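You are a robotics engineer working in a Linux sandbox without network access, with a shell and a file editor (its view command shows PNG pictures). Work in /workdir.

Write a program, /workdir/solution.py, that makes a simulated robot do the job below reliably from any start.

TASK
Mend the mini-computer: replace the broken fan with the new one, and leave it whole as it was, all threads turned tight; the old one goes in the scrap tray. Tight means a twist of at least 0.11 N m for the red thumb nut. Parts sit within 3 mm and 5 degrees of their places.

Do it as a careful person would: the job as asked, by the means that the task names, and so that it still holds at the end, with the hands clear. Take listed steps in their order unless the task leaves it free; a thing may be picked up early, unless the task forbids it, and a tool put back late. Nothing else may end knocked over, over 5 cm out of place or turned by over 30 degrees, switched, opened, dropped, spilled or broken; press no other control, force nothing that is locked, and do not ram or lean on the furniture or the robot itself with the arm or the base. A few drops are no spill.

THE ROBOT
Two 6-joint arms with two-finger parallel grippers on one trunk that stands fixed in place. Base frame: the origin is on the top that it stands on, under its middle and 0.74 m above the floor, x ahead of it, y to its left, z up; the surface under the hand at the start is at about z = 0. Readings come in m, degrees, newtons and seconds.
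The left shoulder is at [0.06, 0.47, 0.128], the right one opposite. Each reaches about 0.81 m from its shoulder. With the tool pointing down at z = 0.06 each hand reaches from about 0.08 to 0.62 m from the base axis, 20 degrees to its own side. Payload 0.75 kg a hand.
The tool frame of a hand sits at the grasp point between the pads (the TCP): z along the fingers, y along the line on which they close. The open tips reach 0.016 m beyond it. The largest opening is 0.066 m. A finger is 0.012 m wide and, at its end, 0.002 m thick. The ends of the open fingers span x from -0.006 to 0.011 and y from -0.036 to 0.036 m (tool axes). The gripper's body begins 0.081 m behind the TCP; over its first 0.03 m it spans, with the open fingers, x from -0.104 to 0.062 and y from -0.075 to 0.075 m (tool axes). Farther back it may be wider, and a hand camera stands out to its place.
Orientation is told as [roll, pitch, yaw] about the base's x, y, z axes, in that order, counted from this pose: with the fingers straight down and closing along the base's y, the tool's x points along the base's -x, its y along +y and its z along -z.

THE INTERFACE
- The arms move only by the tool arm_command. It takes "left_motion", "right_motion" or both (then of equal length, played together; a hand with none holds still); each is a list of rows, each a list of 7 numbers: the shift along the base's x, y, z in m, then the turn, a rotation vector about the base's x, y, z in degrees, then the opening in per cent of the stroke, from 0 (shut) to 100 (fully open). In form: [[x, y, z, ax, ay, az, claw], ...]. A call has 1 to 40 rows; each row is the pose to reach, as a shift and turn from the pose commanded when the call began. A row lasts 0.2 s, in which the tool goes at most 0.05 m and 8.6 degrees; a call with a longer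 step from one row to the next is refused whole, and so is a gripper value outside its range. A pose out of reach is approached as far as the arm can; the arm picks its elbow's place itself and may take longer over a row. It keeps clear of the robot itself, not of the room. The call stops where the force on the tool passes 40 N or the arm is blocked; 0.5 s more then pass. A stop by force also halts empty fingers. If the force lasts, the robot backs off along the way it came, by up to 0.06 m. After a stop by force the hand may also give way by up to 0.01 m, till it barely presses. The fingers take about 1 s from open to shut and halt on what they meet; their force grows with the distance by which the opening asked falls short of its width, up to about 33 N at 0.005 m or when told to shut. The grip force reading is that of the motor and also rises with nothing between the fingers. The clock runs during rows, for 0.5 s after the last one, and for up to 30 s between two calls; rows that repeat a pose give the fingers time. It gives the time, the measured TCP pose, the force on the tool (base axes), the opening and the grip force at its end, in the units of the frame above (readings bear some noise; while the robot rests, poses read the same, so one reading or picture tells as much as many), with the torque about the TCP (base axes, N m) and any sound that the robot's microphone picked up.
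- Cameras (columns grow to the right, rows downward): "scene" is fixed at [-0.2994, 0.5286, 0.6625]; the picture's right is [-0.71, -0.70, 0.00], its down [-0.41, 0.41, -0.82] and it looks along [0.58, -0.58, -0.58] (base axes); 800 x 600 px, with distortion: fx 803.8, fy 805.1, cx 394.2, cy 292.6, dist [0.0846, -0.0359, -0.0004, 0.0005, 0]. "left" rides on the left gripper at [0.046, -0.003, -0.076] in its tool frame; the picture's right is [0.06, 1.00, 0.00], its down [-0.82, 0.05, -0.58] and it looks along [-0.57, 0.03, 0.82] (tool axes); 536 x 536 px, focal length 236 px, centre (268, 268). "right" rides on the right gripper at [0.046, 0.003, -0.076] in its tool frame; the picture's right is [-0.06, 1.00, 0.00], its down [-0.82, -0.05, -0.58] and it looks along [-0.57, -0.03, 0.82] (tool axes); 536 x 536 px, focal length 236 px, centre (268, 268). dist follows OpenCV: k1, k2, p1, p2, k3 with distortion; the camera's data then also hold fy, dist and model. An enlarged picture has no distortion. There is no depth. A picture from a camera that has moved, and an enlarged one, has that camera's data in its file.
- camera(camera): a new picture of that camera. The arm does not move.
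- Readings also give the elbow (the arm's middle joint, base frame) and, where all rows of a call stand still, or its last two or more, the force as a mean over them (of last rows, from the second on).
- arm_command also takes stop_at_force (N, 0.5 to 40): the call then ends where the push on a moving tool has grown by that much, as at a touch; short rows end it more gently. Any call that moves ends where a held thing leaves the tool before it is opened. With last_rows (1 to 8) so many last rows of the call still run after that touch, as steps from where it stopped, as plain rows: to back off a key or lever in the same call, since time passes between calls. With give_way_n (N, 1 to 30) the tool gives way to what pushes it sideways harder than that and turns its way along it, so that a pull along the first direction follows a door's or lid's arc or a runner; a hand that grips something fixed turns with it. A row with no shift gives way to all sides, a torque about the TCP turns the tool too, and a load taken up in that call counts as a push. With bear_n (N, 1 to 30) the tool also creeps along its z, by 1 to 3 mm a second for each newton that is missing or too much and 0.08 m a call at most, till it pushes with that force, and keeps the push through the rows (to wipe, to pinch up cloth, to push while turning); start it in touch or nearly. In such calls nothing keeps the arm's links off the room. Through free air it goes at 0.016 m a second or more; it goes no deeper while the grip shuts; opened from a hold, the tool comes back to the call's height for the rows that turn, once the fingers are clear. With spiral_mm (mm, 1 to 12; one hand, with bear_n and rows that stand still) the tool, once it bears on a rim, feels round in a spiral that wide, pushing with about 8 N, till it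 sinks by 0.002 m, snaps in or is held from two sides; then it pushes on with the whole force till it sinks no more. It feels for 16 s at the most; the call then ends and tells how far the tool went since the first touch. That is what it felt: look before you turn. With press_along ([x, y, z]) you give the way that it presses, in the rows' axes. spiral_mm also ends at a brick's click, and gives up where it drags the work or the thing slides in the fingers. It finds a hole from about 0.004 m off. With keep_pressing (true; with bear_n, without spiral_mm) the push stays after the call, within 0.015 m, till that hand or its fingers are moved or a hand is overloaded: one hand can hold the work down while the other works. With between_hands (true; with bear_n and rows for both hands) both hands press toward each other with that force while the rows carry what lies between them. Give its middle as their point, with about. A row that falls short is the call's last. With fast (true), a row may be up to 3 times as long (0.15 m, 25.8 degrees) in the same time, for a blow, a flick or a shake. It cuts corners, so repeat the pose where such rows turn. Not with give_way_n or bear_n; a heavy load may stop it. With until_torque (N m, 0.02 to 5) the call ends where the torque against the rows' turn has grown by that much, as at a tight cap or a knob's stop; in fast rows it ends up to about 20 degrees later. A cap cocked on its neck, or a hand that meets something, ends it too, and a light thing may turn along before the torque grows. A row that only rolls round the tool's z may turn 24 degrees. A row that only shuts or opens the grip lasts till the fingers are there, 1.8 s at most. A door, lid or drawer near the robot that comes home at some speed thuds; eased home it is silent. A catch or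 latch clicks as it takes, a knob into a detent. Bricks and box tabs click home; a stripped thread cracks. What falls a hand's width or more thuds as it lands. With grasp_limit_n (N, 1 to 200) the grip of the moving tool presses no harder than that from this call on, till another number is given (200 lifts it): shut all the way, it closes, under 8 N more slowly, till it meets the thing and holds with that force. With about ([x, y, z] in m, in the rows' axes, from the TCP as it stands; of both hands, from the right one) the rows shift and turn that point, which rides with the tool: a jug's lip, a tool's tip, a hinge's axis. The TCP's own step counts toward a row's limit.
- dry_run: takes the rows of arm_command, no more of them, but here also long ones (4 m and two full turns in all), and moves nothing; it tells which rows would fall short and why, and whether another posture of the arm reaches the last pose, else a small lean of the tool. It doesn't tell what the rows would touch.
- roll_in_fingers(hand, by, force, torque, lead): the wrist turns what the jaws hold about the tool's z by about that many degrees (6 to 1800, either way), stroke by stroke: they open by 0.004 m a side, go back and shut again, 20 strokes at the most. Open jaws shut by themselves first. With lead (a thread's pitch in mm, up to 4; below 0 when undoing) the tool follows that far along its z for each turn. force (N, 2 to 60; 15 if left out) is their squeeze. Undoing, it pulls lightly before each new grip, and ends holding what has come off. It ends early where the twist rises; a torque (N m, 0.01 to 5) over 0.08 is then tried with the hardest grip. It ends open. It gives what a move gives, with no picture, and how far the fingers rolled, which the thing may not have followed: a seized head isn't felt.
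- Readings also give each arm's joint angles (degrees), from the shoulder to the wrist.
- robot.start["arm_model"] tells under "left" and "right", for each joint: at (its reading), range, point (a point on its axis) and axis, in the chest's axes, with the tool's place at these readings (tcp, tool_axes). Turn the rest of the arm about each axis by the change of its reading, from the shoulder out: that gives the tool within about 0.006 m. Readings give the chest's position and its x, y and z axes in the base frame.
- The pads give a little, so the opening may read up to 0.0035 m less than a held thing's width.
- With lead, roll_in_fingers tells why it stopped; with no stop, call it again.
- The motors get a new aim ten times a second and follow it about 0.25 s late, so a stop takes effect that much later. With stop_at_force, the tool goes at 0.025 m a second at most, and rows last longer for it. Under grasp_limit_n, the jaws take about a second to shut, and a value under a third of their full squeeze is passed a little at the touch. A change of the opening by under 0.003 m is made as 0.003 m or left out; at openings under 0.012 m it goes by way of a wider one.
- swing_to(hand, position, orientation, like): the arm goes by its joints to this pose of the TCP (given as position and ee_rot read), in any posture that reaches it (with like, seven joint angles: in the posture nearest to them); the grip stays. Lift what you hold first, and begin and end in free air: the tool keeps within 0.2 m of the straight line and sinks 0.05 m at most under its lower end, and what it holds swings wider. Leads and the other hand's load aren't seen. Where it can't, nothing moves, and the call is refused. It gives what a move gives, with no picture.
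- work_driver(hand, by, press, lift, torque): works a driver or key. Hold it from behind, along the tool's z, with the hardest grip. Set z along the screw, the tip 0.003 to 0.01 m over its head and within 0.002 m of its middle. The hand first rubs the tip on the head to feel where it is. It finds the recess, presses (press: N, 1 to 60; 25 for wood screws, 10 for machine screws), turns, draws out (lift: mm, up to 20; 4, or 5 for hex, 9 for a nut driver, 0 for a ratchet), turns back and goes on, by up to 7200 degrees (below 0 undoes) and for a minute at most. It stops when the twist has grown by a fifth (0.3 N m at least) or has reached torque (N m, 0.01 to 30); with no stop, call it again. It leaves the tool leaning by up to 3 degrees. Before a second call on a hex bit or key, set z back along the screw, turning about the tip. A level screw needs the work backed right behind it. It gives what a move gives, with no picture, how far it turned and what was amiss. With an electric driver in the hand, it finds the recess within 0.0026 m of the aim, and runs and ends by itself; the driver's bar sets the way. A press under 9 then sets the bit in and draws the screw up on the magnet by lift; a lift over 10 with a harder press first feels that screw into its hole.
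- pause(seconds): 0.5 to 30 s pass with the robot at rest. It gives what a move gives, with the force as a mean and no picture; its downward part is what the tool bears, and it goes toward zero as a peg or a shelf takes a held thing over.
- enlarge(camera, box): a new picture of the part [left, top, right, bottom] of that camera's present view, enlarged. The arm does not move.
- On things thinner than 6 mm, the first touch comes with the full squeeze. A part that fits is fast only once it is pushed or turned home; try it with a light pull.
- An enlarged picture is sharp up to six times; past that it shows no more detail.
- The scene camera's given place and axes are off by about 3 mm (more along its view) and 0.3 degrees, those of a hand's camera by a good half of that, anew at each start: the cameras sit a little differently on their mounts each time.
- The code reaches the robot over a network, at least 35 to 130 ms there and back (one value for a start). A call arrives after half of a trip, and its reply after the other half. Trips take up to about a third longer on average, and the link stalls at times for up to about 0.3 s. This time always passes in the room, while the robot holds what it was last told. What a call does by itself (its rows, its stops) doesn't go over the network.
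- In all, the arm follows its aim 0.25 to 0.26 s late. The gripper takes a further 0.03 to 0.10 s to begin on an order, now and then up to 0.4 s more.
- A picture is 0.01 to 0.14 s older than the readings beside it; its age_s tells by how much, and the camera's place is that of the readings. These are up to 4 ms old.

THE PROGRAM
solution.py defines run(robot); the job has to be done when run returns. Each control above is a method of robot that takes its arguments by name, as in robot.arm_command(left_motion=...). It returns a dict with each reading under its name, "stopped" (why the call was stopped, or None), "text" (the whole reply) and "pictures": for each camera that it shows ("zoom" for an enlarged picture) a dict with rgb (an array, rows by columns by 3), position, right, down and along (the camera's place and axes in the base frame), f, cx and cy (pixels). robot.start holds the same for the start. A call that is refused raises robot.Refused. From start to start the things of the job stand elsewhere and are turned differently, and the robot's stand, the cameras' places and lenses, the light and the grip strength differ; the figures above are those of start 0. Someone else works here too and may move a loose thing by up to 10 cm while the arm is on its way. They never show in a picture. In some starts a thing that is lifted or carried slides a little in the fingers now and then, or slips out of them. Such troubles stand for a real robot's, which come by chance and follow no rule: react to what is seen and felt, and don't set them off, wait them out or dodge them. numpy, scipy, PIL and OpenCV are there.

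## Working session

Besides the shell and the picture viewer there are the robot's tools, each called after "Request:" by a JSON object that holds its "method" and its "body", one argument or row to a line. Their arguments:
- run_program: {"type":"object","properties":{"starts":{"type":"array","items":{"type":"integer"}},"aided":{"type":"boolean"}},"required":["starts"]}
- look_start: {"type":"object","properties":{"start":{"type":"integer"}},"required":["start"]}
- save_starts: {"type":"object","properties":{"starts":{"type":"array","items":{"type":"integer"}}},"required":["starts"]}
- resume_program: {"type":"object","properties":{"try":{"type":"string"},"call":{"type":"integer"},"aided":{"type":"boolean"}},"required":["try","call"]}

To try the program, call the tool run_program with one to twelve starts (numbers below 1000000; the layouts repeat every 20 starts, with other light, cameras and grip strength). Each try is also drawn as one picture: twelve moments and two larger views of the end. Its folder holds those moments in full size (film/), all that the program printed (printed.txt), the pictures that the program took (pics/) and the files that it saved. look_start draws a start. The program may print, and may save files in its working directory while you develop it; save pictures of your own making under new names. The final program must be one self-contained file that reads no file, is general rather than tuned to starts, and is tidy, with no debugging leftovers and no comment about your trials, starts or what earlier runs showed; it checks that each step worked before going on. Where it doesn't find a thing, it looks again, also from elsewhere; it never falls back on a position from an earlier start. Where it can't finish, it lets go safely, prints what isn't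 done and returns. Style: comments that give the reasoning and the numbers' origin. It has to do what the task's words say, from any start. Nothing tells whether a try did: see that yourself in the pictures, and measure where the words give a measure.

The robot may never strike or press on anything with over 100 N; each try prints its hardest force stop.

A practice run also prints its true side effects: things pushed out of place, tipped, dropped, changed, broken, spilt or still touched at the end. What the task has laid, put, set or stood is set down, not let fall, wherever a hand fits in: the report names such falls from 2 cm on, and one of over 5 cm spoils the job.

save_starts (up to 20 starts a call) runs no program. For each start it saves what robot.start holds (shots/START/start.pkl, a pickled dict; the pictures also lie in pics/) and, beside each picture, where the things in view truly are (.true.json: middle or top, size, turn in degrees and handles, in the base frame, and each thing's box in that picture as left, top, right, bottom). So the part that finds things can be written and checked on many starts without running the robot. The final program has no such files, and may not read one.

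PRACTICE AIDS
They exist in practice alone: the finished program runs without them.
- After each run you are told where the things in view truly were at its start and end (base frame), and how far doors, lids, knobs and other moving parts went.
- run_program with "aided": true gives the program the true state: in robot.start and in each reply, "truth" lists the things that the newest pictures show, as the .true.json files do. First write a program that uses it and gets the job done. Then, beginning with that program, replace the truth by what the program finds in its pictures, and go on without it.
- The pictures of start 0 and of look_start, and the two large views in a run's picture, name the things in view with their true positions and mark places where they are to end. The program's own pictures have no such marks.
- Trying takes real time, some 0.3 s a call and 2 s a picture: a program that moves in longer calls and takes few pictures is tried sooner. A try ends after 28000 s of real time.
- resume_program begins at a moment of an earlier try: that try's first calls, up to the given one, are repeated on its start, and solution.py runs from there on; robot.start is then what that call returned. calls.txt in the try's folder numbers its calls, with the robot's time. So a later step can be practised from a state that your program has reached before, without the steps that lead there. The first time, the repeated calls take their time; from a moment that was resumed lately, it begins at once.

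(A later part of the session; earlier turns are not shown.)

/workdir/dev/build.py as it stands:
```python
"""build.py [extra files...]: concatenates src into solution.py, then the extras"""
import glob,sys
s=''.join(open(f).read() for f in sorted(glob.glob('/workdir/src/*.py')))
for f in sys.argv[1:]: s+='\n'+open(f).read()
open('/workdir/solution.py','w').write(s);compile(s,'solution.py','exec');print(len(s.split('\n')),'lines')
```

```bash
cd /workdir; cat src/55_look.py
```

```text
# ---------------------------------------------------------------- finding the things

def bare_cells(view):
    """The cells that show as bare bench: the largest patch of the picture without any edge, and
    other large ones of its colour. What is seen at under 23 degrees is left out."""
    light = np.log(cv2.GaussianBlur(view.smooth, (0, 0), 1.2))
    steep = np.hypot(*(cv2.Sobel(light.mean(-1), -1, *d) / 8 for d in ((1, 0), (0, 1))))
    even = cv2.erode(np.uint8((steep < 0.016) & (view.hidden == 0)), np.ones((3, 3)))
    k, seen = view.index(view.project(CELLS))
    seen &= norm(CELLS - view.pose[:3, 3], axis=-1) < 2.6 * view.pose[2, 3]
    patch = cv2.connectedComponents(even, connectivity=4)[1].ravel()[k] * seen
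    size = np.r_[0, np.bincount(patch.ravel())[1:]]
    colour = light.reshape(-1, 3)[k]
    off = colour - np.median(colour[patch == size.argmax()], axis=0)
    as_light = abs(np.bincount(patch.ravel(), off.mean(-1).ravel())) < 0.2 * size
    return (as_light & (size > 200))[patch] & (np.ptp(off, axis=-1) < 0.12)


def box_round(view, point, radius):
    """The square of a picture that shows all within radius of a point."""
    half = min(radius / view.pixel_size(point), view.size[0] / 2)
    middle = np.clip(view.project(point), half, view.size - half)
    return [int(v) for v in (*(middle - half), *(middle + half))]


class Sight(Bench):
    """Finds the things, and keeps their poses up to date."""

    def landmark(self, thing):
        """The thing whose fit tells best where this one is."""
        if self.case in (thing, thing.on):
            return self.lid if self.lid.on else self.case
        return thing

    def without_twin(self, view, thing):
        """The view with what could be taken for a thing hidden: the other nut, or the lid for the case."""
        for nut in self.nuts:
            if thing in self.nuts and nut is not thing and not nut.lost:
                view.hide(apply(nut.pose, nut.shape.body * [1.3, 1.3, 1]))
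        if thing is self.case and not self.lid.lost and self.lid.pose[2, 3] == 0:
            view.hide(apply(self.lid.pose, self.lid.shape.body * [1.1, 1.1, 1]))
        return view

    def chart(self, *views):
        """Add these views to the map, and give the cells that they show bare. Gaps under 35 mm
        wide are the shadows and rims of known things."""
        bare = np.any([bare_cells(view) for view in views], axis=0)
        self.ever_bare |= bare
        unknown = np.uint8(~self.ever_bare & (self.ground(CELLS, 0.03) == 0))
        self.strange = depth_in(cv2.morphologyEx(unknown, cv2.MORPH_OPEN, np.ones((7, 7))) > 0)
        return bare

    def without_clutter(self, view, thing):
        """The view with all hidden that is far from bare bench, for the leaflet has pictures of the parts."""
        view = copy.copy(view)
        view.blurred = {}
        view.hidden = view.hidden | (at_cells(self.strange, view.bench_points()) > thing.shape.radius + 0.015)
        return self.without_twin(view, thing)

    def survey(self):
        """With both hands out of the way, map the bare bench and find what is lost."""
        for arm in self.arms:
            self.go_home(arm)
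        scene = View(self.link.call("camera", camera="scene")["pictures"]["scene"])
        for arm in self.arms:
            arm.hide_in(scene)
        bare = self.chart(scene, *(arm.view() for arm in self.arms))
        self.bare = cv2.morphologyEx(np.uint8(bare), cv2.MORPH_CLOSE, np.ones((3, 3))) > 0
        for thing in self.things:
            if thing.lost:
                thing.searches += 1
                if not (isinstance(thing, Part) and thing.was_seen and self.hunt(thing)):
                    self.find(thing, scene)
                    if thing in self.nuts:
                        # From afar, a nut looks the same on either end.
                        self.hunt(thing)
                self.chart(scene)

    def find(self, thing, scene):
        """Search all the work area for a thing that lies level: in the scene picture, then from
        the hands at several places. The scene picture, which may mislead, is left out every other time."""
        mark = self.landmark(thing)
        shape = {self.new_fan: FAR_NEW_FAN_SHAPE, self.old_fan: FAR_OLD_FAN_SHAPE, self.duct: DUCT_SHAPE,
                 **dict.fromkeys(self.nuts, FALLEN_NUT_SHAPES[0])}.get(mark, mark.shape)
        if mark is self.lid and all(nut.on for nut in self.nuts):
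            shape = SHUT_SHAPE
        height = mark.pose[2, 3] if mark.on else 0
        # Once the case is known, its two diagonals mustn't be mixed up.
        turn = 12 if self.case in (mark, mark.on) and not all(nut.on for nut in self.nuts) else 90
        places = [None] * (thing.searches % 2) + [(0.25, 0.2), (0.38, 0.25), (0.2, 0.05), (0.36, 0.05),
                                                  (0.2, -0.1), (0.36, -0.12), (0.25, 0.38)]
        for place in places:
            guess = flat(*(place or (0.28, 0.06)), height, yaw_of(mark.pose))
            view, doubt = scene, [0.12, 0.12, 3 * MM, 0.4, 0.4, turn]
            if place:
                arm = self.nearest_arm(guess)
                self.clear_for(arm)
                arm.set_fingers(STROKE)
                self.travel(arm, flat(*place, CRUISE, 0) @ FINGERS_DOWN)
                view, doubt = arm.view(), arm.doubt(guess, 0.06, turn)
                self.chart(view)
            fit = locate(self.without_clutter(view, thing), shape, guess, doubt)
            if fit.match > 0.9 * shape.sure and fit.shown > 0.6:
                mark.seen_at(levelled(fit.pose, height))
                return
        raise Missing(thing, "is nowhere to be seen")

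    def hunt(self, part):
        """Search for a part in any pose round where it fell or was last seen: from above, then
        from all sides. Gives whether it was found."""
        arm, (x, y) = self.nearest_arm(part.pose), part.pose[:2, 3]
        arm = self.arms[0] if self.arms[0].reaches(part.pose) else arm
        point, radius = np.array([x, y, 0.03]), 0.1 if part.searches % 3 else 0.16
        self.clear_for(arm)
        arm.set_fingers(STROKE)
        # The camera looks under the gripper's body, so from the side that body is toward the part.
        above, aside = ([flat(x, y, 0.16, yaw + 50 * part.searches) @ FINGERS_DOWN @ pose((off, 0, 0))
                         for yaw in (0, 180, 90, 270)] for off in (0, 0.12))
        poses = [[arm.within(T, REACH - 0.035) for T in group] for group in (above, aside)]
        above, aside = ([T for T in group if self.awkwardness(arm, T, part) < 4] for group in poses)
        # From above, a nut looks the same on either end.
        above = above if part.shape.period or not aside else []
        # The views are kept in the case's frame, since the arm's sideways error differs between them.
        views, guesses, scores = [], [(part.shapes[1], part.seat)], [0]
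        for T in above[:1] + aside + above[1:2]:
            self.travel(arm, T)
            view = arm.view()
            self.level(arm, view)
            self.chart(view)
            view = self.without_clutter(arm.view(box_round(view, point, radius + part.shape.radius / 2)), part)
            view.pose = inv(self.case.pose) @ view.pose
            views.append(view)
            for shape in part.shapes[1:]:
                fit = locate_askew(view, shape, apply(inv(self.case.pose), point), radius)
                if fit.match > shape.least and -0.015 < apply(fit.pose, shape.body)[:, 2].min() < 0.065:
                    guesses.append((shape, fit.pose))
            scores, found = max((support(views, *guess) for guess in guesses), key=lambda pair: pair[0].sum())
            if len(views) > 1 and scores[1] > 1.1:
                break
        if np.mean(scores[:2]) < 0.9:
            return False
        self.note(part, max((self.case.pose @ found @ spun(yaw) for yaw in range(0, 360, part.shape.period or 360)),
                            key=lambda T: np.sum((T * part.pose)[:3, :3])))
        return True

    def nearest_seat(self, part, T):
        """The place on its thread that is nearest to a part at T, in the case's frame."""
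        return raised(part.seat, np.clip(T[2, 3] - part.seat[2, 3], -part.thread, 0))

    def misfit(self, part, T):
        """How far a part at T is from its seat, in shares of the 3 mm and 5 degrees allowed."""
        miss = gap(self.case.pose @ self.nearest_seat(part, T), T)
        yaw = wrap(miss[5], part.shape.period) if part.shape.period else 0
        return max(norm(miss[:2]) / (3 * MM), abs(miss[2]) / (3 * MM), tilt_of(T) / 5, abs(yaw) / 5)

    def note(self, part, T):
        """Take a part to lie at T: in its seat, scrapped, flat on the bench, or askew."""
        in_tray = inv(self.tray.pose) @ T
        if self.misfit(part, T) < 1:
            part.lay(self.nearest_seat(part, T), self.case)
        elif part is self.old_fan and (abs(apply(in_tray, part.shape.body)) < TRAY_SPACE).all():
            part.lay(in_tray, self.tray)
        elif tilt_of(T) < 7 and abs(T[2, 3]) < 8 * MM and not self.ground(T[:3, 3], 0, part):
            part.lay(levelled(T, 0))
        else:
            part.lay(T, askew=True)

    def level(self, arm, view):
        """Correct the arm's error by the case or the tray, if one of them is well in view."""
        for large in (self.landmark(self.case), self.tray):
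            fit = locate(view, large.shape, large.pose, arm.doubt(large.pose, 8 * MM, 3))
            if fit.match > large.shape.least and fit.shown > 0.55:
                before = self.case.pose
                large.seen_at(arm.level_by(view, fit, large.pose[2, 3]))
                # What lies askew was measured from the case, and is seen off by as much.
                for thing in self.things:
                    if thing.askew:
                        thing.local = self.case.pose @ inv(before) @ thing.local
                break

    def give_up_on(self, arm, thing):
        """A thing doesn't show in its place. Either it has left the case, or the case has moved."""
        if thing.on is self.case and thing is not self.landmark(self.case):
            before = self.case.pose
            self.look(arm, self.case, 4 * MM)
            if apart(before, self.case.pose) < 8 * MM:
                thing.lay(thing.pose, askew=True)
                thing.fast = False
        raise Missing(thing.on or thing)

    def look(self, arm, thing, shift=2 * MM, mark=None):
        """Correct a thing's pose, and the arm's error, by a picture from where the hand is."""
        mark = mark or self.landmark(thing)
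        shape = mark.shape
        # A small thing's own fit is too poor in tilt, so a large one nearby has to give it.
        small = shape.radius < 0.05
        if mark.askew or small and mark not in self.nuts and arm.doubt(mark.pose, 0, 0)[3] > 1:
            self.level(arm, arm.view())
        view = self.without_twin(arm.view(CLOSE_UP if mark in self.nuts else None), mark)
        if mark.askew:
            # A nut has only a few ways to rest, so its slant is known better than a picture tells it.
            slant = 1000 * shift if shape.period else 1.5
            fit = locate(view, shape, mark.pose, np.array([shift] * 3 + [slant, slant, 1000 * shift]))
            if fit.match < shape.sure:
                # Its pose came from several pictures, so another one has to fit this one clearly better.
                other = max((locate_askew(view, fallen, mark.pose[:3, 3], 0.03) for fallen in mark.shapes[1:]),
                            key=Fit.worth)
                fit = other if other.worth() > 1.55 * fit.worth() and other.match > shape.sure else fit
        else:
            steady = np.where(small, [1, 1, 1, 0.1, 0.1, 1], 1)
            fit = locate(view, shape, mark.pose, arm.doubt(mark.pose, shift, 2 + 300 * shift) * steady)
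            if fit.match < shape.sure:
                # Someone may have moved it by up to 0.1 m.
                far = locate(view, shape, mark.pose, [0.04, 0.04, 4 * MM, 2.5, 2.5, 12] * steady)
                if far.shown > 0.3 and far.match > (shape.sure if far.shown > 0.55 else 0.93):
                    fit = far
        # Little shows of the case past the lid or from over a stud, and a fallen thing is partly in shade.
        poor = 0.75 if mark.askew or arm.load in (self.lid, *self.nuts) else 1
        if fit.match < shape.least * poor or fit.shown < 0.06:
            self.give_up_on(arm, mark)
        if mark.askew:
            mark.lay(fit.pose, askew=True)
        else:
            mark.seen_at(arm.level_by(view, fit, mark.pose[2, 3], tilt=not small))
        return view

    def overlook(self, arm, T):
        """Take a hand, turned as in T, to where its camera sees the whole case, and look."""
        T = pose(self.case.pose[:3, 3] + 0.15 * UP - T[:3, 3]) @ T @ pose((-0.01, 0, 0))
        self.travel(arm, arm.within(T, REACH - 0.025))
        view = self.look(arm, self.case, 8 * MM)
        self.chart(view)
        return view

    def check_seat(self, part, view):
        """Make sure by this view that a part lies in its seat."""
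        fit = locate(view, part.shape, part.pose, np.array([2 * MM, 2 * MM, 2 * MM, 2, 2, 3]))
        if fit.match < part.shape.least or self.misfit(part, fit.pose) > 1:
            part.lay(fit.pose, askew=True)
            part.fast = False
            raise Missing(part, "doesn't lie in its place")
```

```bash
cd /workdir; python3 dev/build.py; cat w/off1.py; cat dev/hook.py; ls runs | tail -14; python3 dev/log.py 038_start379 | tail -60
```

```text
2161 lines
import sys,time;sys.path.insert(0,'dev')
from util import *
load_src(globals(),'70');G=globals()
st,rd,pics=pickle.load(open('runs/014_start5/home.pkl','rb'))
class Fake:
    start=st;Refused=ValueError
    def camera(s,camera): return pics[camera]
j=Repair(Fake());j.link.reading.update(rd);t=time.time();j.look_around();print(time.time()-t,[a.side for a in j.arms])
for x in j.things: print(x.name,x.pose[:3,3]*1e3,yaw_of(x.pose))
a=j.arms[0]
for p in(j.lid,j.duct,j.nuts[0]):
    t=time.time();s=j.spot(p,[a],p.pose);print(p.name,s[:3,3]*1e3,time.time()-t);t=time.time();g=j.best_grasp(a,p,j.turned(p,s));print(time.time()-t)
print(j.spot(j.new_fan,j.arms,j.new_fan.pose)[:3,3]*1e3);t=time.time();print(j.stroke_yaw(a,j.nuts[0]),time.time()-t)
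print(a.chain.point,a.chain.tool[:3,3])
# ---- development hook (not part of the program)
import pickle,time,sys,traceback
np.set_printoptions(precision=2,suppress=True,linewidth=200)
NEW_FAN_SHAPE,FALLEN_NEW_FAN_SHAPE,EDGE_NEW_FAN_SHAPE=NEW_FAN_SHAPES
OLD_FAN_SHAPE,FALLEN_OLD_FAN_SHAPE,EDGE_OLD_FAN_SHAPE=OLD_FAN_SHAPES
STANDING_NUT_SHAPE,FLIPPED_NUT_SHAPE,LYING_NUT_SHAPE=FALLEN_NUT_SHAPES
SHAFT_SHAPE,TIP_SHAPE=STUD_SHAPES
LOG=[];_call=Link.call;_locate=locate;_run=run;_T0=time.time();_state=dict(n=0)
def _where():
    f=sys._getframe(2);n=[]
    while f and f.f_code.co_name!='run':
        if f.f_code.co_name not in('<lambda>','send','drive','go','call','<listcomp>','_w'): n.append(f.f_code.co_name)
        f=f.f_back
    return '/'.join(n[::-1])
def _c(self,control,**k):
    _state['link']=self;_state['n']+=1
    try: r=_call(self,control,**k)
    except Exception as e:
        LOG.append(dict(kind='refused',control=control,args=k,where=_where(),why=str(e)));raise
    e=dict(kind='call',n=_state['n'],control=control,args=k,where=_where(),real=time.time()-_T0,r={a:b for a,b in r.items() if a not in('pictures','text','truth')},truth=r.get('truth'),
        text=[l for l in r.get('text','').split('\n') if not l.startswith(('left','right','chest','time','truth'))])
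    if 'job' in _state: e['arms']={a.side:dict(command=a.command.copy(),lag=a.lag.copy(),error=a.error.value.copy(),grip=a.grip.copy(),load=a.load and a.load.name) for a in _state['job'].arms}
    for p in r.get('pictures',{}).values():
        p['id']=len(LOG);e['pic']={a:b for a,b in p.items() if a!='rgb'}
    LOG.append(e);return r
Link.call=_c
def locate(view,shape,guess,doubt):
    t=time.time();f=_locate(view,shape,guess,doubt)
    if 'support' in _where(): return f
    LOG.append(dict(kind='fit',where=_where(),pic=view.data.get('id'),cam=view.pose.copy(),hidden=cv2.imencode('.png',view.hidden)[1],shape=[k for k,v in globals().items() if v is shape][0],guess=guess.copy(),doubt=np.array(doubt),pose=f.pose.copy(),match=f.match,shown=f.shown,spread=f.spread,t=time.time()-t))
    return f
_la=locate_askew
def locate_askew(view,shape,point,radius):
    t=time.time();n=len(LOG);f=_la(view,shape,point,radius);del LOG[n:]
    C=_state['job'].case.pose if _where().endswith('hunt') else np.eye(4);point=apply(C,point)
    LOG.append(dict(kind='fit',askew=(point,radius),where=_where()+'/ASKEW',pic=view.data.get('id'),cam=C@view.pose,hidden=cv2.imencode('.png',view.hidden)[1],shape=[k for k,v in globals().items() if v is shape][0],guess=pose(point),doubt=None,pose=C@f.pose,match=f.match,shown=f.shown,spread=f.spread,t=time.time()-t))
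    return f
_su=support
def support(views,shape,T):
    r=_su(views,shape,T);LOG.append(dict(kind='note',where=_where(),text='support %s tilt %.0f %s'%([k for k,v in globals().items() if v is shape][0],tilt_of(r[1]),r[0])));return r
_ch=Handling.choose
def _c2(self,part,goals_of,square):
    t=time.time();r=_ch(self,part,goals_of,square);LOG.append(dict(kind='note',where=_where(),text='choose %s sq%d -> %.2f %s (%.1f s)'%(part.name,square,r[0],r[1] and r[1].side,time.time()-t)));return r
Handling.choose=_c2
_drive=Mover.drive
def _w(self,q,*a,**k):
    q0,lag=self.joints,self.lag.copy();r=_drive(self,q,*a,**k)
    LOG.append(dict(kind='drive',side=self.side,where=_where(),q0=q0,q=q,q1=self.joints,lag=lag,T0=self.chain.forward(q0),T=self.chain.forward(q),T1=self.read,free=k.get('free',True)));return r
Mover.drive=_w
_init=Repair.__init__
def _i(self,robot): _init(self,robot);_state['job']=self;LOG.append(dict(kind='init',mount={a.side:a.mount for a in self.arms},start={k:v for k,v in robot.start.items() if k!='pictures'}))
Repair.__init__=_i
_mi=Mishap.__init__
def _m(self,*a): _mi(self,*a);LOG.append(dict(kind='mishap',why=str(a),where=_where()))
Mishap.__init__=_m
_sv=Sight.survey
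def _s(self): _sv(self);LOG.append(dict(kind='map',bare=np.packbits(self.bare),strange=np.packbits(self.strange>0),poses={t.name+str(i):t.pose.copy() for i,t in enumerate(self.things)}))
Sight.survey=_s
def run(robot):
    try: _run(robot)
    finally:
        pickle.dump(LOG,open('log.pkl','wb'));print('real %.0f s, fits %.0f s'%(time.time()-_T0,sum(e['t'] for e in LOG if e['kind']=='fit')))
037_start387
037_start388
038_start379
038_start440
038_start441
038_start442
038_start443
038_start444
038_start445
038_start446
038_start447
038_start448
038_start449
038_start450
557 t1280 survey/hunt/travel/drive3 l 1 (546.0 245.2 161.5 y-110.0 t5.4) F [1, 0, -3] Tz -0.01 w65.7   
   558 fit#1118 _s/survey/hunt/level LID (436.2 246.1 43.5 y80.6 t0.2) d [1.1, -2.3, 1.5, 0.2, -0.1, 0.3] m0.75 s0.55
   558 fit#1119 _s/survey/hunt/level TRAY (306.0 -59.4 -0.3 y77.7 t0.0) d [0.0, -0.7, -0.3, -0.0, -0.0, -0.2] m0.94 s1.00
   559 fit#1121 _s/survey/hunt/ASKEW STANDING_NUT (531.8 116.0 -10.2 y80.2 t1.9) d [5.5, -5.5, -40.2, 1.3, 1.6, 80.2] m0.47 s1.00
   559 fit#1122 _s/survey/hunt/ASKEW FLIPPED_NUT (532.1 115.6 5.6 y-151.1 t1.9) d [5.7, -5.9, -24.4, 135.0, 118.3, -2.9] m0.53 s1.00
   559 fit#1123 _s/survey/hunt/ASKEW LYING_NUT (526.9 120.5 9.4 y121.3 t88.7) d [0.6, -1.0, -20.6, 52.2, 89.6, 92.5] m0.92 s1.00
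   559 NOTE _s/survey/hunt/<genexpr> support STANDING_NUT_SHAPE tilt 0 [0.14 0.05 0.  ]
   559 NOTE _s/survey/hunt/<genexpr> support LYING_NUT_SHAPE tilt 89 [1.33 1.31 0.  ]
   559 NOTE _s/survey/hunt/<genexpr> support STANDING_NUT_SHAPE tilt 3 [0.69 0.69 0.  ]
   559 NOTE _s/survey/hunt/<genexpr> support FLIPPED_NUT_SHAPE tilt 179 [0.62 0.58 0.  ]
   559 NOTE _s/survey/hunt/<genexpr> support LYING_NUT_SHAPE tilt 90 [1.33 1.33 0.  ]
   559 NOTE _s/survey/hunt/<genexpr> support LYING_NUT_SHAPE tilt 89 [1.31 1.29 0.  ]
   559 NOTE note NOTED thumb nut c[533. 126.  11.] tilt 90 on None askew True | true [([322, 359, 7], 172.0, 0), ([534, 118, 9], -60.0, 90)] n559
560 t1309 survey/go_home/travel/drive3 l 1 (545.4 244.6 172.9 y-110.2 t5.3) F [-10, 4, -3] Tz 0.02 w65.7   
561 t1311 survey/go_home/travel/drive3 l 4 (497.1 268.7 193.4 y-110.3 t5.2) F [10, -4, 2] Tz -0.03 w65.7   
562 t1314 survey/go_home/travel/drive3 l 15 (296.9 424.6 252.4 y-0.2 t1.2) F [4, -1, 1] Tz 0.01 w65.7   
   565 NOTE _run/remove/put_aside choose thumb nut sq0 -> 15.00 left (0.1 s)
   565 MISHAP _run/remove/put_aside/__init__ ('the thumb nut lies where no hand can take it',)
569 t1317 _s/survey/hunt/set_fingers l 1 (296.3 424.6 251.9 y-0.2 t1.1) F [3, -1, 2] Tz -0.01 w65.7   
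570 t1320 survey/hunt/travel/drive3 l 11 (378.4 107.6 183.7 y29.9 t0.9) F [-4, 5, -1] Tz 0.02 w65.7   
571 t1321 survey/hunt/travel/drive3 l 4 (415.0 70.8 162.8 y30.1 t5.1) F [-8, 7, -3] Tz 0.02 w65.7   
   572 fit#1153 _s/survey/hunt/level LID (435.7 248.2 42.2 y80.2 t0.1) d [0.5, -0.2, 0.2, 0.0, -0.1, -0.1] m1.00 s0.30
   572 fit#1154 _s/survey/hunt/level TRAY (309.8 -55.3 -0.0 y84.1 t0.0) d [3.8, 4.0, -0.0, 0.0, 0.0, 6.4] m0.29 s0.06
   573 fit#1156 _s/survey/hunt/ASKEW STANDING_NUT (677.6 110.8 22.8 y62.4 t3.2) d [151.0, -11.6, -7.2, -2.1, -2.6, 62.4] m0.87 s1.00
   573 fit#1157 _s/survey/hunt/ASKEW FLIPPED_NUT (532.3 124.6 19.9 y73.6 t3.5) d [5.7, 2.1, -10.1, 133.0, 117.0, 3.2] m0.81 s1.00
   573 fit#1158 _s/survey/hunt/ASKEW LYING_NUT (524.8 119.8 13.1 y121.1 t89.0) d [-1.8, -2.7, -16.9, 52.4, 92.3, 90.8] m0.95 s1.00
   573 NOTE _s/survey/hunt/<genexpr> support STANDING_NUT_SHAPE tilt 0 [0.07]
   573 NOTE _s/survey/hunt/<genexpr> support STANDING_NUT_SHAPE tilt 3 [1.17]
   573 NOTE _s/survey/hunt/<genexpr> support FLIPPED_NUT_SHAPE tilt 176 [1.15]
   573 NOTE _s/survey/hunt/<genexpr> support LYING_NUT_SHAPE tilt 91 [1.36]
574 t1358 survey/hunt/travel/drive3 l 26 (526.7 212.1 155.8 y-130.9 t5.5) F [9, -5, 2] Tz 0.02 w65.7   
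575 t1360 survey/hunt/travel/drive3 l 3 (536.2 231.6 156.7 y-149.8 t5.8) F [-1, 0, -3] Tz 0.01 w65.7   
   576 fit#1167 _s/survey/hunt/level LID (435.2 245.8 43.6 y80.5 t0.2) d [0.1, -2.6, 1.6, 0.2, 0.1, 0.2] m0.90 s0.74
   577 fit#1169 _s/survey/hunt/ASKEW STANDING_NUT (652.5 106.7 47.5 y79.8 t0.6) d [125.9, -15.7, 17.5, -0.6, 0.3, 79.8] m0.69 s0.20
   577 fit#1170 _s/survey/hunt/ASKEW FLIPPED_NUT (652.8 106.6 64.0 y-180.0 t0.4) d [126.2, -15.9, 34.0, 137.2, 116.5, -0.6] m0.75 s0.13
   577 fit#1171 _s/survey/hunt/ASKEW LYING_NUT (426.8 233.9 30.6 y165.9 t87.7) d [-99.8, 111.4, 0.6, 15.5, 122.3, 117.4] m0.47 s0.68
   577 NOTE _s/survey/hunt/<genexpr> support STANDING_NUT_SHAPE tilt 0 [0.09 0.07]
   577 NOTE _s/survey/hunt/<genexpr> support STANDING_NUT_SHAPE tilt 3 [1.17 0.  ]
   577 NOTE _s/survey/hunt/<genexpr> support FLIPPED_NUT_SHAPE tilt 176 [1.15 0.  ]
   577 NOTE _s/survey/hunt/<genexpr> support LYING_NUT_SHAPE tilt 91 [1.36 0.  ]
   577 NOTE _s/survey/hunt/<genexpr> support STANDING_NUT_SHAPE tilt 1 [0.42 0.  ]
   577 NOTE _s/survey/hunt/<genexpr> support FLIPPED_NUT_SHAPE tilt 180 [0.52 0.  ]
578 t1394 survey/hunt/travel/drive3 l 14 (467.7 227.0 162.8 y-59.9 t5.3) F [8, -5, 1] Tz -0.03 w65.7   
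   579 fit#1181 _s/survey/hunt/level LID (434.7 244.1 42.0 y81.2 t0.1) d [-0.6, -1.3, 0.0, 0.0, -0.0, 0.8] m0.92 s0.87
   580 fit#1183 _s/survey/hunt/ASKEW STANDING_NUT (537.7 121.2 -2.9 y50.5 t2.0) d [11.1, -1.3, -32.9, 1.2, -1.7, 50.5] m0.55 s1.00
   580 fit#1184 _s/survey/hunt/ASKEW FLIPPED_NUT (539.1 117.7 9.1 y95.6 t2.1) d [12.5, -4.8, -20.9, 137.3, 114.2, 2.4] m0.63 s1.00
   580 fit#1185 _s/survey/hunt/ASKEW LYING_NUT (527.6 120.4 11.6 y117.4 t88.2) d [1.0, -2.0, -18.4, 54.6, 90.8, 87.8] m0.98 s1.00
   580 NOTE _s/survey/hunt/<genexpr> support STANDING_NUT_SHAPE tilt 0 [0.09 0.09 0.07]
   580 NOTE _s/survey/hunt/<genexpr> support STANDING_NUT_SHAPE tilt 3 [1.17 0.03 0.  ]
   580 NOTE _s/survey/hunt/<genexpr> support FLIPPED_NUT_SHAPE tilt 176 [1.15 0.9  0.  ]
   580 NOTE _s/survey/hunt/<genexpr> support LYING_NUT_SHAPE tilt 91 [1.36 1.31 0.  ]
   580 NOTE _s/survey/hunt/<genexpr> support STANDING_NUT_SHAPE tilt 1 [0.42 0.   0.  ]
   580 NOTE _s/survey/hunt/<genexpr> support FLIPPED_NUT_SHAPE tilt 180 [0.52 0.   0.  ]
   580 NOTE _s/survey/hunt/<genexpr> support FLIPPED_NUT_SHAPE tilt 177 [1.15 0.9  0.  ]
   580 NOTE _s/survey/hunt/<genexpr> support LYING_NUT_SHAPE tilt 92 [1.4  1.36 0.  ]
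   580 NOTE note NOTED thumb nut c[533. 122.  12.] tilt 92 on None askew True | true [([322, 359, 7], 172.0, 0), ([534, 118, 9], -60.0, 90)] n580
581 t1425 survey/go_home/travel/drive3 l 1 (466.4 227.4 193.1 y-60.0 t5.1) F [-2, 1, -3] Tz 0.01 w65.7   
582 t1428 survey/go_home/travel/drive3 l 9 (300.3 422.3 251.7 y-0.1 t0.1) F [3, -1, 1] Tz 0.00 w65.7   
   585 NOTE _run/remove/put_aside choose thumb nut sq0 -> 15.00 left (0.1 s)
   585 MISHAP _run/remove/put_aside/__init__ ('the thumb nut lies where no hand can take it',)
```

```bash
cd /workdir; cat src/30_kin.py src/40_arm.py src/45_eye.py
```

```text
# ---------------------------------------------------------------- the arms' kinematics

class Chain:
    """An arm's six joints (the model's third is fixed); angles in degrees."""

    def __init__(self, model, chest):
        self.used = [i for i, (low, high) in enumerate(model["range"]) if high > low]
        self.at, self.range = (np.array(model[k], float)[self.used] for k in ("at", "range"))
        # The elbow is straight at 11 degrees, and at 170 it folds the hand against the shoulder.
        # With the wrist straight, two joints line up and would spin for the smallest move.
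        self.range[2], self.range[4, 0] = (20, 162), 15
        self.axis = np.array(model["axis"], float)[self.used]
        self.axis /= norm(self.axis, axis=1, keepdims=True)
        self.point = np.array(model["point"])[self.used] + chest
        self.tool = from_axes(model["tool_axes"], np.array(model["tcp"]) + chest)

    def frames(self, q):
        """The tool's pose, and each joint's axis and a point on it."""
        T, axes, points = np.eye(4), [], []
        turns = Rotation.from_rotvec(self.axis * (q - self.at)[:, None], degrees=True).as_matrix()
        for R, axis, point in zip(turns, self.axis, self.point):
            axes.append(T[:3, :3] @ axis)
            points.append(apply(T, point))
            step = np.eye(4)
            step[:3, :3], step[:3, 3] = R, point - R @ point
            T = T @ step
        return T @ self.tool, np.array(axes), np.array(points)

    def forward(self, q):
        return self.frames(q)[0]

    def inverse(self, T):
        """The angles that give pose T with the elbow up, or None. The roll may lie outside its range.
        The first three joints place the wrist, and the other three turn the tool about it."""
        (shoulder, elbow, wrist), change = self.point[[1, 2, 4]], T @ inv(self.tool)
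        upper, fore, reach = elbow - shoulder, wrist - elbow, apply(change, wrist) - shoulder
        cos = (reach @ reach - upper @ upper - fore @ fore) / (2 * norm(upper) * norm(fore))
        q = self.at.copy()
        q[0] += angle_about(self.axis[0], wrist - shoulder, reach)
        q[2] += np.degrees(np.arccos(np.clip(cos, -1, 1))) - angle_about(self.axis[2], upper, fore)
        _, axes, points = self.frames(q)
        q[1] += angle_about(axes[1], points[4] - shoulder, reach)
        for joint, pointer in ((3, self.axis[5]), (4, self.axis[5]), (5, self.axis[4])):
            tool, axes, _ = self.frames(q)
            now = (tool @ inv(self.tool))[:3, :3] @ pointer
            q[joint] = wrap(q[joint] + angle_about(axes[joint], now, change[:3, :3] @ pointer))
        return q if (np.clip(q, *self.range.T) == q)[:5].all() else None


# ---------------------------------------------------------------- moving an arm

class Mishap(Exception):
    """A step didn't work, but may be tried again."""


class Link:
    """The robot with its latest readings and the sounds so far."""

    def __init__(self, robot):
        self.robot, self.reading, self.heard = robot, dict(robot.start), ""

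    def call(self, control, **arguments):
        reply = getattr(self.robot, control)(**arguments)
        self.reading.update(reply)
        self.heard += str(reply.get("heard") or "")
        return reply


# How far each joint trails its aim through friction, in degrees; refined while the arm moves.
FRICTION = np.array([0.15, 0.8, 0.4, 0.17, 0.17, 0.15])
# Any move also ends about 0.5 mm and 0.15 degrees off by chance; this is as much for each joint.
SCATTER = np.array([0.1, 0.14, 0.2, 0.16, 0.2, 0.15])


class Mover:
    """Brings an arm's read pose to where it is wanted.

    A joint comes to rest short of its aim by its sag under gravity plus its friction against the
    way it came. Both are estimated after each free move, and the next aim leads by as much."""

    def __init__(self, link, side):
        self.link, self.side = link, side
        self.chain = Chain(link.reading["arm_model"][side], np.array(link.reading["chest position"]))
        self.lag = np.c_[np.zeros(6), FRICTION]
        self.lag_spread = np.array([np.diag([1.0, (0.3 * f) ** 2]) for f in FRICTION])
        self.command = pose(self.value("position")) @ FINGERS_DOWN
        self.command_known = False
        self.opening = STROKE
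        # The tool poses that something kept it from reaching.
        self.barred = []

    def value(self, name):
        return self.link.reading[f"{self.side}_{name}"]

    @property
    def read(self):
        T = pose(self.value("position"))
        T[:3, :3] = Rotation.from_euler("xyz", self.value("ee_rot"), degrees=True).as_matrix()
        return T @ FINGERS_DOWN

    @property
    def joints(self):
        """The angles as they follow from the read pose, which is told more finely than they are."""
        told, exact = np.array(self.value("joint angles"), float)[self.chain.used], self.chain.inverse(self.read)
        return told if exact is None or abs(exact - told).max() > 3 else exact

    def send(self, poses, **options):
        """Command these poses, one to a row, in as few calls as may be. Gives the last reply."""
        while True:
            # A rotation vector from the call's first pose is only unique below half a turn.
            rows = []
            for T in poses[:40]:
                step = gap(self.command, T)
                if norm(step[3:]) > 165:
                    break
                rows.append([*step.tolist(), float(100 * self.opening / STROKE)])
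            reply = self.link.call("arm_command", **{f"{self.side}_motion": rows}, **options)
            fell_short = "out of reach" in reply["text"]
            if reply["stopped"] or fell_short:
                self.command = self.chain.forward(self.joints + self.lag[:, 0])
                self.command_known = False
                self.lag_spread[:, 0, 0] += 0.3
                if not reply["stopped"]:
                    self.barred.append(poses[-1])
                    self.get_in_step()
                    raise Mishap(f"the {self.side} arm fell short of a pose")
                return reply
            self.command, poses = poses[len(rows) - 1], poses[len(rows):]
            if not poses:
                return reply

    def drive(self, q, step=0.03, free=True, sink=0.0, **options):
        """Move the joints evenly to q, with the tool going about step (m) in a row. Unless it is
        free, it may touch something. sink lowers the aim."""
        start = self.joints
        way = np.sign(q - start) * (abs(q - start) > 0.3 * SCATTER)
        lead = self.lag[:, 0] + way * self.lag[:, 1]
        length = norm(gap(self.chain.forward(start), self.chain.forward(q))[:3])
        poses = [self.command]
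        for share in np.linspace(0, 1, 2 + int(max(length / step, abs(q - start).max() / 7)))[1:]:
            last = poses[-1]
            leg = gap(last, raised(self.chain.forward(start + share * (q - start) + lead), -sink))
            rows = 1 + int(max(norm(leg[:3]) / 0.048, norm(leg[3:]) / 8.4))
            poses += [moved(last, leg * (k + 1) / rows) for k in range(rows)]
        reply = self.send(poses[1:], **options)
        if free and not reply["stopped"]:
            self.learn(start, way, q + lead)
        return reply

    def learn(self, start, way, aim):
        """One Kalman step on each joint's sag and friction."""
        now = self.joints
        travel = abs(now - start)
        for j in range(6):
            came = way[j] or np.sign(now[j] - start[j]) * (travel[j] > 0.15)
            # The load on the joints changes with the whole posture.
            drift = min(1.0, 0.03 + 0.025 * travel[1:5].max() + 0.002 * travel[5]) * FRICTION[j]
            self.lag_spread[j] += np.diag([drift + 0.01, 0.2 * drift]) ** 2
            if came:
                h, P = np.array([1.0, came]), self.lag_spread[j]
                gain = P @ h / (h @ P @ h + SCATTER[j] ** 2)
                self.lag[j] += gain * (aim[j] - now[j] - h @ self.lag[j])
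                self.lag_spread[j] = P - np.outer(gain, h @ P)
        self.lag = np.c_[np.clip(self.lag[:, 0], -5, 5), np.clip(self.lag[:, 1], 0.6 * FRICTION, 1.6 * FRICTION)]

    def get_in_step(self):
        """After a stop the commanded pose is only roughly known; a swing on the spot sets it."""
        if not self.command_known:
            T = self.chain.forward(self.joints + self.lag[:, 0])
            angles = Rotation.from_matrix((T @ FINGERS_DOWN)[:3, :3]).as_euler("xyz", degrees=True)
            try:
                reply = self.link.call("swing_to", hand=self.side, position=T[:3, 3].tolist(),
                                       orientation=angles.tolist(), like=list(self.value("joint angles")))
            except self.link.robot.Refused:
                return
            self.command, self.command_known = T, not reply["stopped"]
            self.lag_spread[:, 0, 0] += 0.3

    def bend_elbow(self):
        """A straight elbow may fold the wrong way, where it soon meets its stop. Asking for more
        than the wrist's range of 126 degrees leaves it only the right way."""
        self.get_in_step()
        q = self.joints
        q[[1, 2, 4]] = q[1] + (q[2] - 11) / 2, 11, 136
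        with suppress(Mishap):
            self.drive(q, free=False)
        self.drive(q + [0, -14, 24, 0, -10, 0], free=False)

    def relax(self, sink=0.0):
        """Aim each joint at where it is, so that none is on the point of slipping."""
        return self.drive(self.joints, free=False, sink=sink)

    def roll(self, angle, pace=23.0, **options):
        """Turn the last joint alone, anticlockwise as seen from above."""
        rows = 1 + int(abs(angle) / pace)
        return self.send([self.command @ spun(-angle * (k + 1) / rows) for k in range(rows)], **options)

    def set_fingers(self, opening, **options):
        self.opening = min(opening, STROKE)
        self.send([self.command], **options)
        return self.value("grip_width")


# The part of a hand camera's picture that holds the finger tips and what lies between them.
CLOSE_UP = [118, 30, 418, 330]
# The wrist is 0.2 m behind the TCP, and the arm is straight when it is 0.605 m from the shoulder.
WRIST, STRETCH = 0.2, 0.598
# So this is how far out an arm can work on the case with its fingers straight down.
REACH = 0.57
# The roll joint ends at 175 degrees.
ROLL = 165


class ArmError:
    """What was measured at one place: the tool's true height and tilt (about and across the arm's
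    line) less the read ones, with the doubt in both."""

    def __init__(self, place, value, height_doubt, tilt_doubt):
        self.place, self.value = place, value
        self.height_doubt, self.tilt_doubt = height_doubt, tilt_doubt

    def way_to(self, T):
        """How far the TCP and the wrist have to go from this place to T."""
        change = T - self.place
        return norm([apart(self.place, T), 0.5 * change[2, 3], WRIST * norm(change[:3, 2])])


class Arm(Mover):
    """An arm that corrects its read pose by what its own camera sees.

    The tool truly lies some millimetres and degrees from where it is read, by an error that
    changes little within one work place. Its sideways part cancels, because each thing is seen by
    the hand that takes it. Its height and tilt are measured on things that rest level."""

    def __init__(self, link, side):
        super().__init__(link, side)
        self.shoulder = pose(self.chain.point[0] * [1, 1, 0])
        self.home = flat(0.30, 0.9 * self.shoulder[1, 3], 0.25, 0) @ FINGERS_DOWN
        # grip is the load's pose in the tool frame.
        self.load, self.grip, self.grip_seen = None, np.eye(4), False
        self.error = ArmError(self.read, np.zeros(3), 4 * MM, 2.5)
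        self.errors = [self.error]
        # The camera sits a little differently on its mount each time; the fingers show how.
        picture = link.reading["pictures"][side]
        told_mount = inv(self.read) @ View.told_pose(picture)
        fingers = refine(View(picture, told_mount), finger_edges(self.value("grip_width")),
                         np.eye(4), 6 * MM, [2 * MM] * 3 + [0.2] * 3)
        self.mount = inv(fingers.pose) @ told_mount

    def error_axes(self, T):
        """Turns an error's value into a step for moved."""
        out = (T[:3, 3] - self.shoulder[:3, 3]) * [1, 1, 0] / apart(T, self.shoulder)
        return np.array([[*UP, 0, 0, 0], [0, 0, 0, *out], [0, 0, 0, *np.cross(UP, out)]]).T

    def corrected(self, T, sign=1):
        return moved(T, sign * self.error_axes(T) @ self.error.value)

    @property
    def tool(self):
        return self.corrected(self.read)

    def recall_error(self, T):
        self.error = min(self.errors, key=lambda error: error.way_to(T))

    def reaches(self, T, margin=0.0):
        return 0.2 < apart(T, self.shoulder) < REACH - margin

    def within(self, T, reach):
        """T, drawn in toward the shoulder if it lies beyond this reach."""
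        inward = (self.shoulder - T)[:3, 3] * [1, 1, 0]
        return pose(inward * max(1 - reach / norm(inward), 0)) @ T

    def stretch(self, T):
        return norm(drawn_back(self.corrected(T, -1), WRIST)[:3, 3] - self.chain.point[1])

    def solve(self, T):
        """The joint angles for tool pose T, or None."""
        if self.stretch(T) > STRETCH:
            return None
        return self.chain.inverse(self.corrected(T, -1))

    def solve_leaning(self, T):
        """As solve, with the fingers leaning by as much as the arm's reach or its wrist calls for."""
        for lean in sorted((*range(6), *range(6, 46, 3), *range(-45, 0, 5)), key=abs):
            q = self.solve(moved(T, -lean * self.error_axes(T)[:, 2]))
            if q is not None:
                # Near its end the roll joint falls short, rather than go round the other way.
                side = self.joints[5] if abs(self.joints[5]) > ROLL - 30 else q[5]
                return q if abs(q[5]) < ROLL + 6 else np.r_[q[:5], np.sign(side) * (ROLL + 6)]
        raise Mishap(f"a pose is out of the {self.side} arm's reach")

    def path(self, T, height=-np.inf):
        """Tool poses about 30 mm and 20 degrees apart on the way to T, with both ends at least at height."""
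        here = self.tool
        start = self.joints if here[2, 3] >= height else self.solve_leaning(raised(here, height - here[2, 3]))
        end = self.solve_leaning(raised(T, max(height - T[2, 3], 0)))
        return [self.corrected(self.chain.forward(q))
                for q in np.linspace(start, end, 2 + int(apart(here, T) / 0.03 + abs(end - start).max() / 20))]

    def go(self, T, **options):
        return self.drive(self.solve_leaning(T), **options)

    def send(self, poses, **options):
        start = self.tool
        reply = super().send(poses, **options)
        if self.load and self.value("grip_width") < 0.6 * self.load.width:
            # The arm stops a quarter of a second late, so the part lies back along its way.
            part, self.load = self.load, None
            back = (start - self.tool)[:3, 3]
            back *= min(1, 0.045 / (norm(back) + MM))
            part.lay(levelled(pose(back) @ self.tool @ self.grip, 0))
            raise Missing(part, "slipped out of the fingers")
        if reply["stopped"] and "until_torque" not in options:
            self.barred.append(poses[-1])
            raise Mishap(f"the {self.side} arm was stopped ({reply['stopped']})")
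        return reply

    def settle(self, T, tolerance, lever=0.03, height=MM):
        """Go to T, anew till nothing within lever of the TCP is off sideways by over tolerance.
        Each try comes from behind, so that the joints' friction acts the same way each time.
        It ends early if the tool presses on something."""
        idle = self.value("ft_force")[2]
        for _ in range(6):
            if self.value("ft_force")[2] > max(idle, 0) + 12:
                break
            miss = gap(np.eye(4), inv(T) @ self.tool)
            sideways = np.hypot(norm(miss[:2]), np.radians(miss[5]) * lever)
            if sideways < tolerance and abs(miss[2]) < height and norm(miss[3:]) < 1.2:
                break
            if miss[2] > -4 * MM:
                self.go(drawn_back(T, 6 * MM), step=0.01)
            self.go(T, step=0.01)

    def lower(self, T, above, below, up=UP):
        """Lower the tool in steps from above over T until it touches something, to below under T
        at the most. Gives how far over T it stands.

        The arm gives 1 mm for 2 to 6 N, so a touch shows as a shortfall or as a growing force. In
        free air the force reading wanders by up to 4 N."""
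        idle = None
        for height in np.arange(above, -below - 2.9 * MM, -3 * MM):
            self.go(pose(height * up) @ T, free=False)
            over, push = (self.tool - T)[:3, 3] @ up, self.value("ft_force") @ up
            idle = push if idle is None else idle
            if over - height > 3.5 * MM or push - idle > (4 if over - height > 1.5 * MM else 10):
                break
        return over

    def view(self, box=None):
        """A picture from where the hand is, with the fingers marked as hiding the room."""
        reply = (self.link.call("enlarge", camera=self.side, box=box) if box
                 else self.link.call("camera", camera=self.side))
        picture, = reply["pictures"].values()
        # The picture's own place is off by an error of its own, so the tool's pose is used instead.
        tool = self.tool
        view = View(picture, tool @ self.mount)
        # The pads sink into a load, which then hides them.
        for body in finger_bodies(max(self.load.width + MM if self.load else 0, self.value("grip_width"))):
            view.hide(apply(tool, body))
        if self.load:
            self.inspect_load(view, tool)
        return view

    def hide_in(self, view):
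        """Mark the arm, whose links are 50 mm thick, as hiding the room from the scene camera."""
        joints, cube = self.chain.frames(self.joints)[2], np.mgrid[-1:2:2, -1:2:2, -1:2:2].reshape(3, -1).T
        for a, b in zip(joints[1:], joints[2:]):
            view.hide(np.vstack([a + 0.025 * cube, b + 0.025 * cube]))
        view.hide(apply(self.tool, HAND_POINTS * [0.7, 0.7, 1]))

    def inspect_load(self, view, tool):
        """Measure how the load sits in the fingers, and mark it as hiding the room."""
        shape, fits = self.load.shape, []
        for slack in (1, 4, 10):
            doubt = [min(slack, 5) * MM] * 3 + [0.7 * slack] * 3
            fits.append(locate(view, shape, tool @ self.grip, np.array(doubt)))
            # The duct's round edges alone match by up to 0.7, however far it has turned.
            if fits[-1].match > max(shape.sure, 0.73):
                break
        # A wider search has to do clearly better, since it has more to go wrong on.
        fit = fits[np.argmax([fit.match * 0.87 ** i for i, fit in enumerate(fits)])]
        self.grip_seen = fit.match > 0.65 * shape.sure
        if self.grip_seen:
            self.grip = inv(tool) @ fit.pose
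        view.hide(apply(tool @ self.grip, shape.body))

    def doubt(self, T, shift, turn):
        """The doubt in a thing at T as this hand sees it. The error changes by about 1 mm and
        0.3 degrees for each 50 mm that the hand has gone since it was measured."""
        way = self.error.way_to(self.read)
        tilt = np.hypot(self.error.tilt_doubt, 6 * way)
        height = norm([self.error.height_doubt, 0.02 * way, np.radians(tilt) * apart(T, self.read)])
        return np.array([shift, shift, height, tilt, tilt, turn])

    def level_by(self, view, fit, height, tilt=True):
        """Correct the arm's error and the view so that the fitted thing lies at its height and,
        with tilt, level. Gives the thing's pose."""
        tool, spread = view.pose @ inv(self.mount), np.sqrt(np.diag(fit.spread))
        step = np.r_[0, 0, 0, np.degrees(np.cross(fit.pose[:3, 2], UP)) * tilt]
        step[2] = height - (moved(tool, step) @ inv(tool) @ fit.pose)[2, 3]
        view.pose = moved(tool, step) @ self.mount
        tilt_doubt = max(*spread[3:5], 0.3) if tilt else self.doubt(tool, 0, 0)[3]
        height_doubt = max(spread[2], 0.5 * MM, np.radians(tilt_doubt) * apart(tool, fit.pose))
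        value = self.error.value + step @ self.error_axes(tool)
        self.error = ArmError(tool, value, height_doubt, tilt_doubt)
        self.errors = [e for e in self.errors if e.way_to(tool) > 0.04] + [self.error]
        return levelled(moved(tool, step) @ inv(tool) @ fit.pose, height)
```

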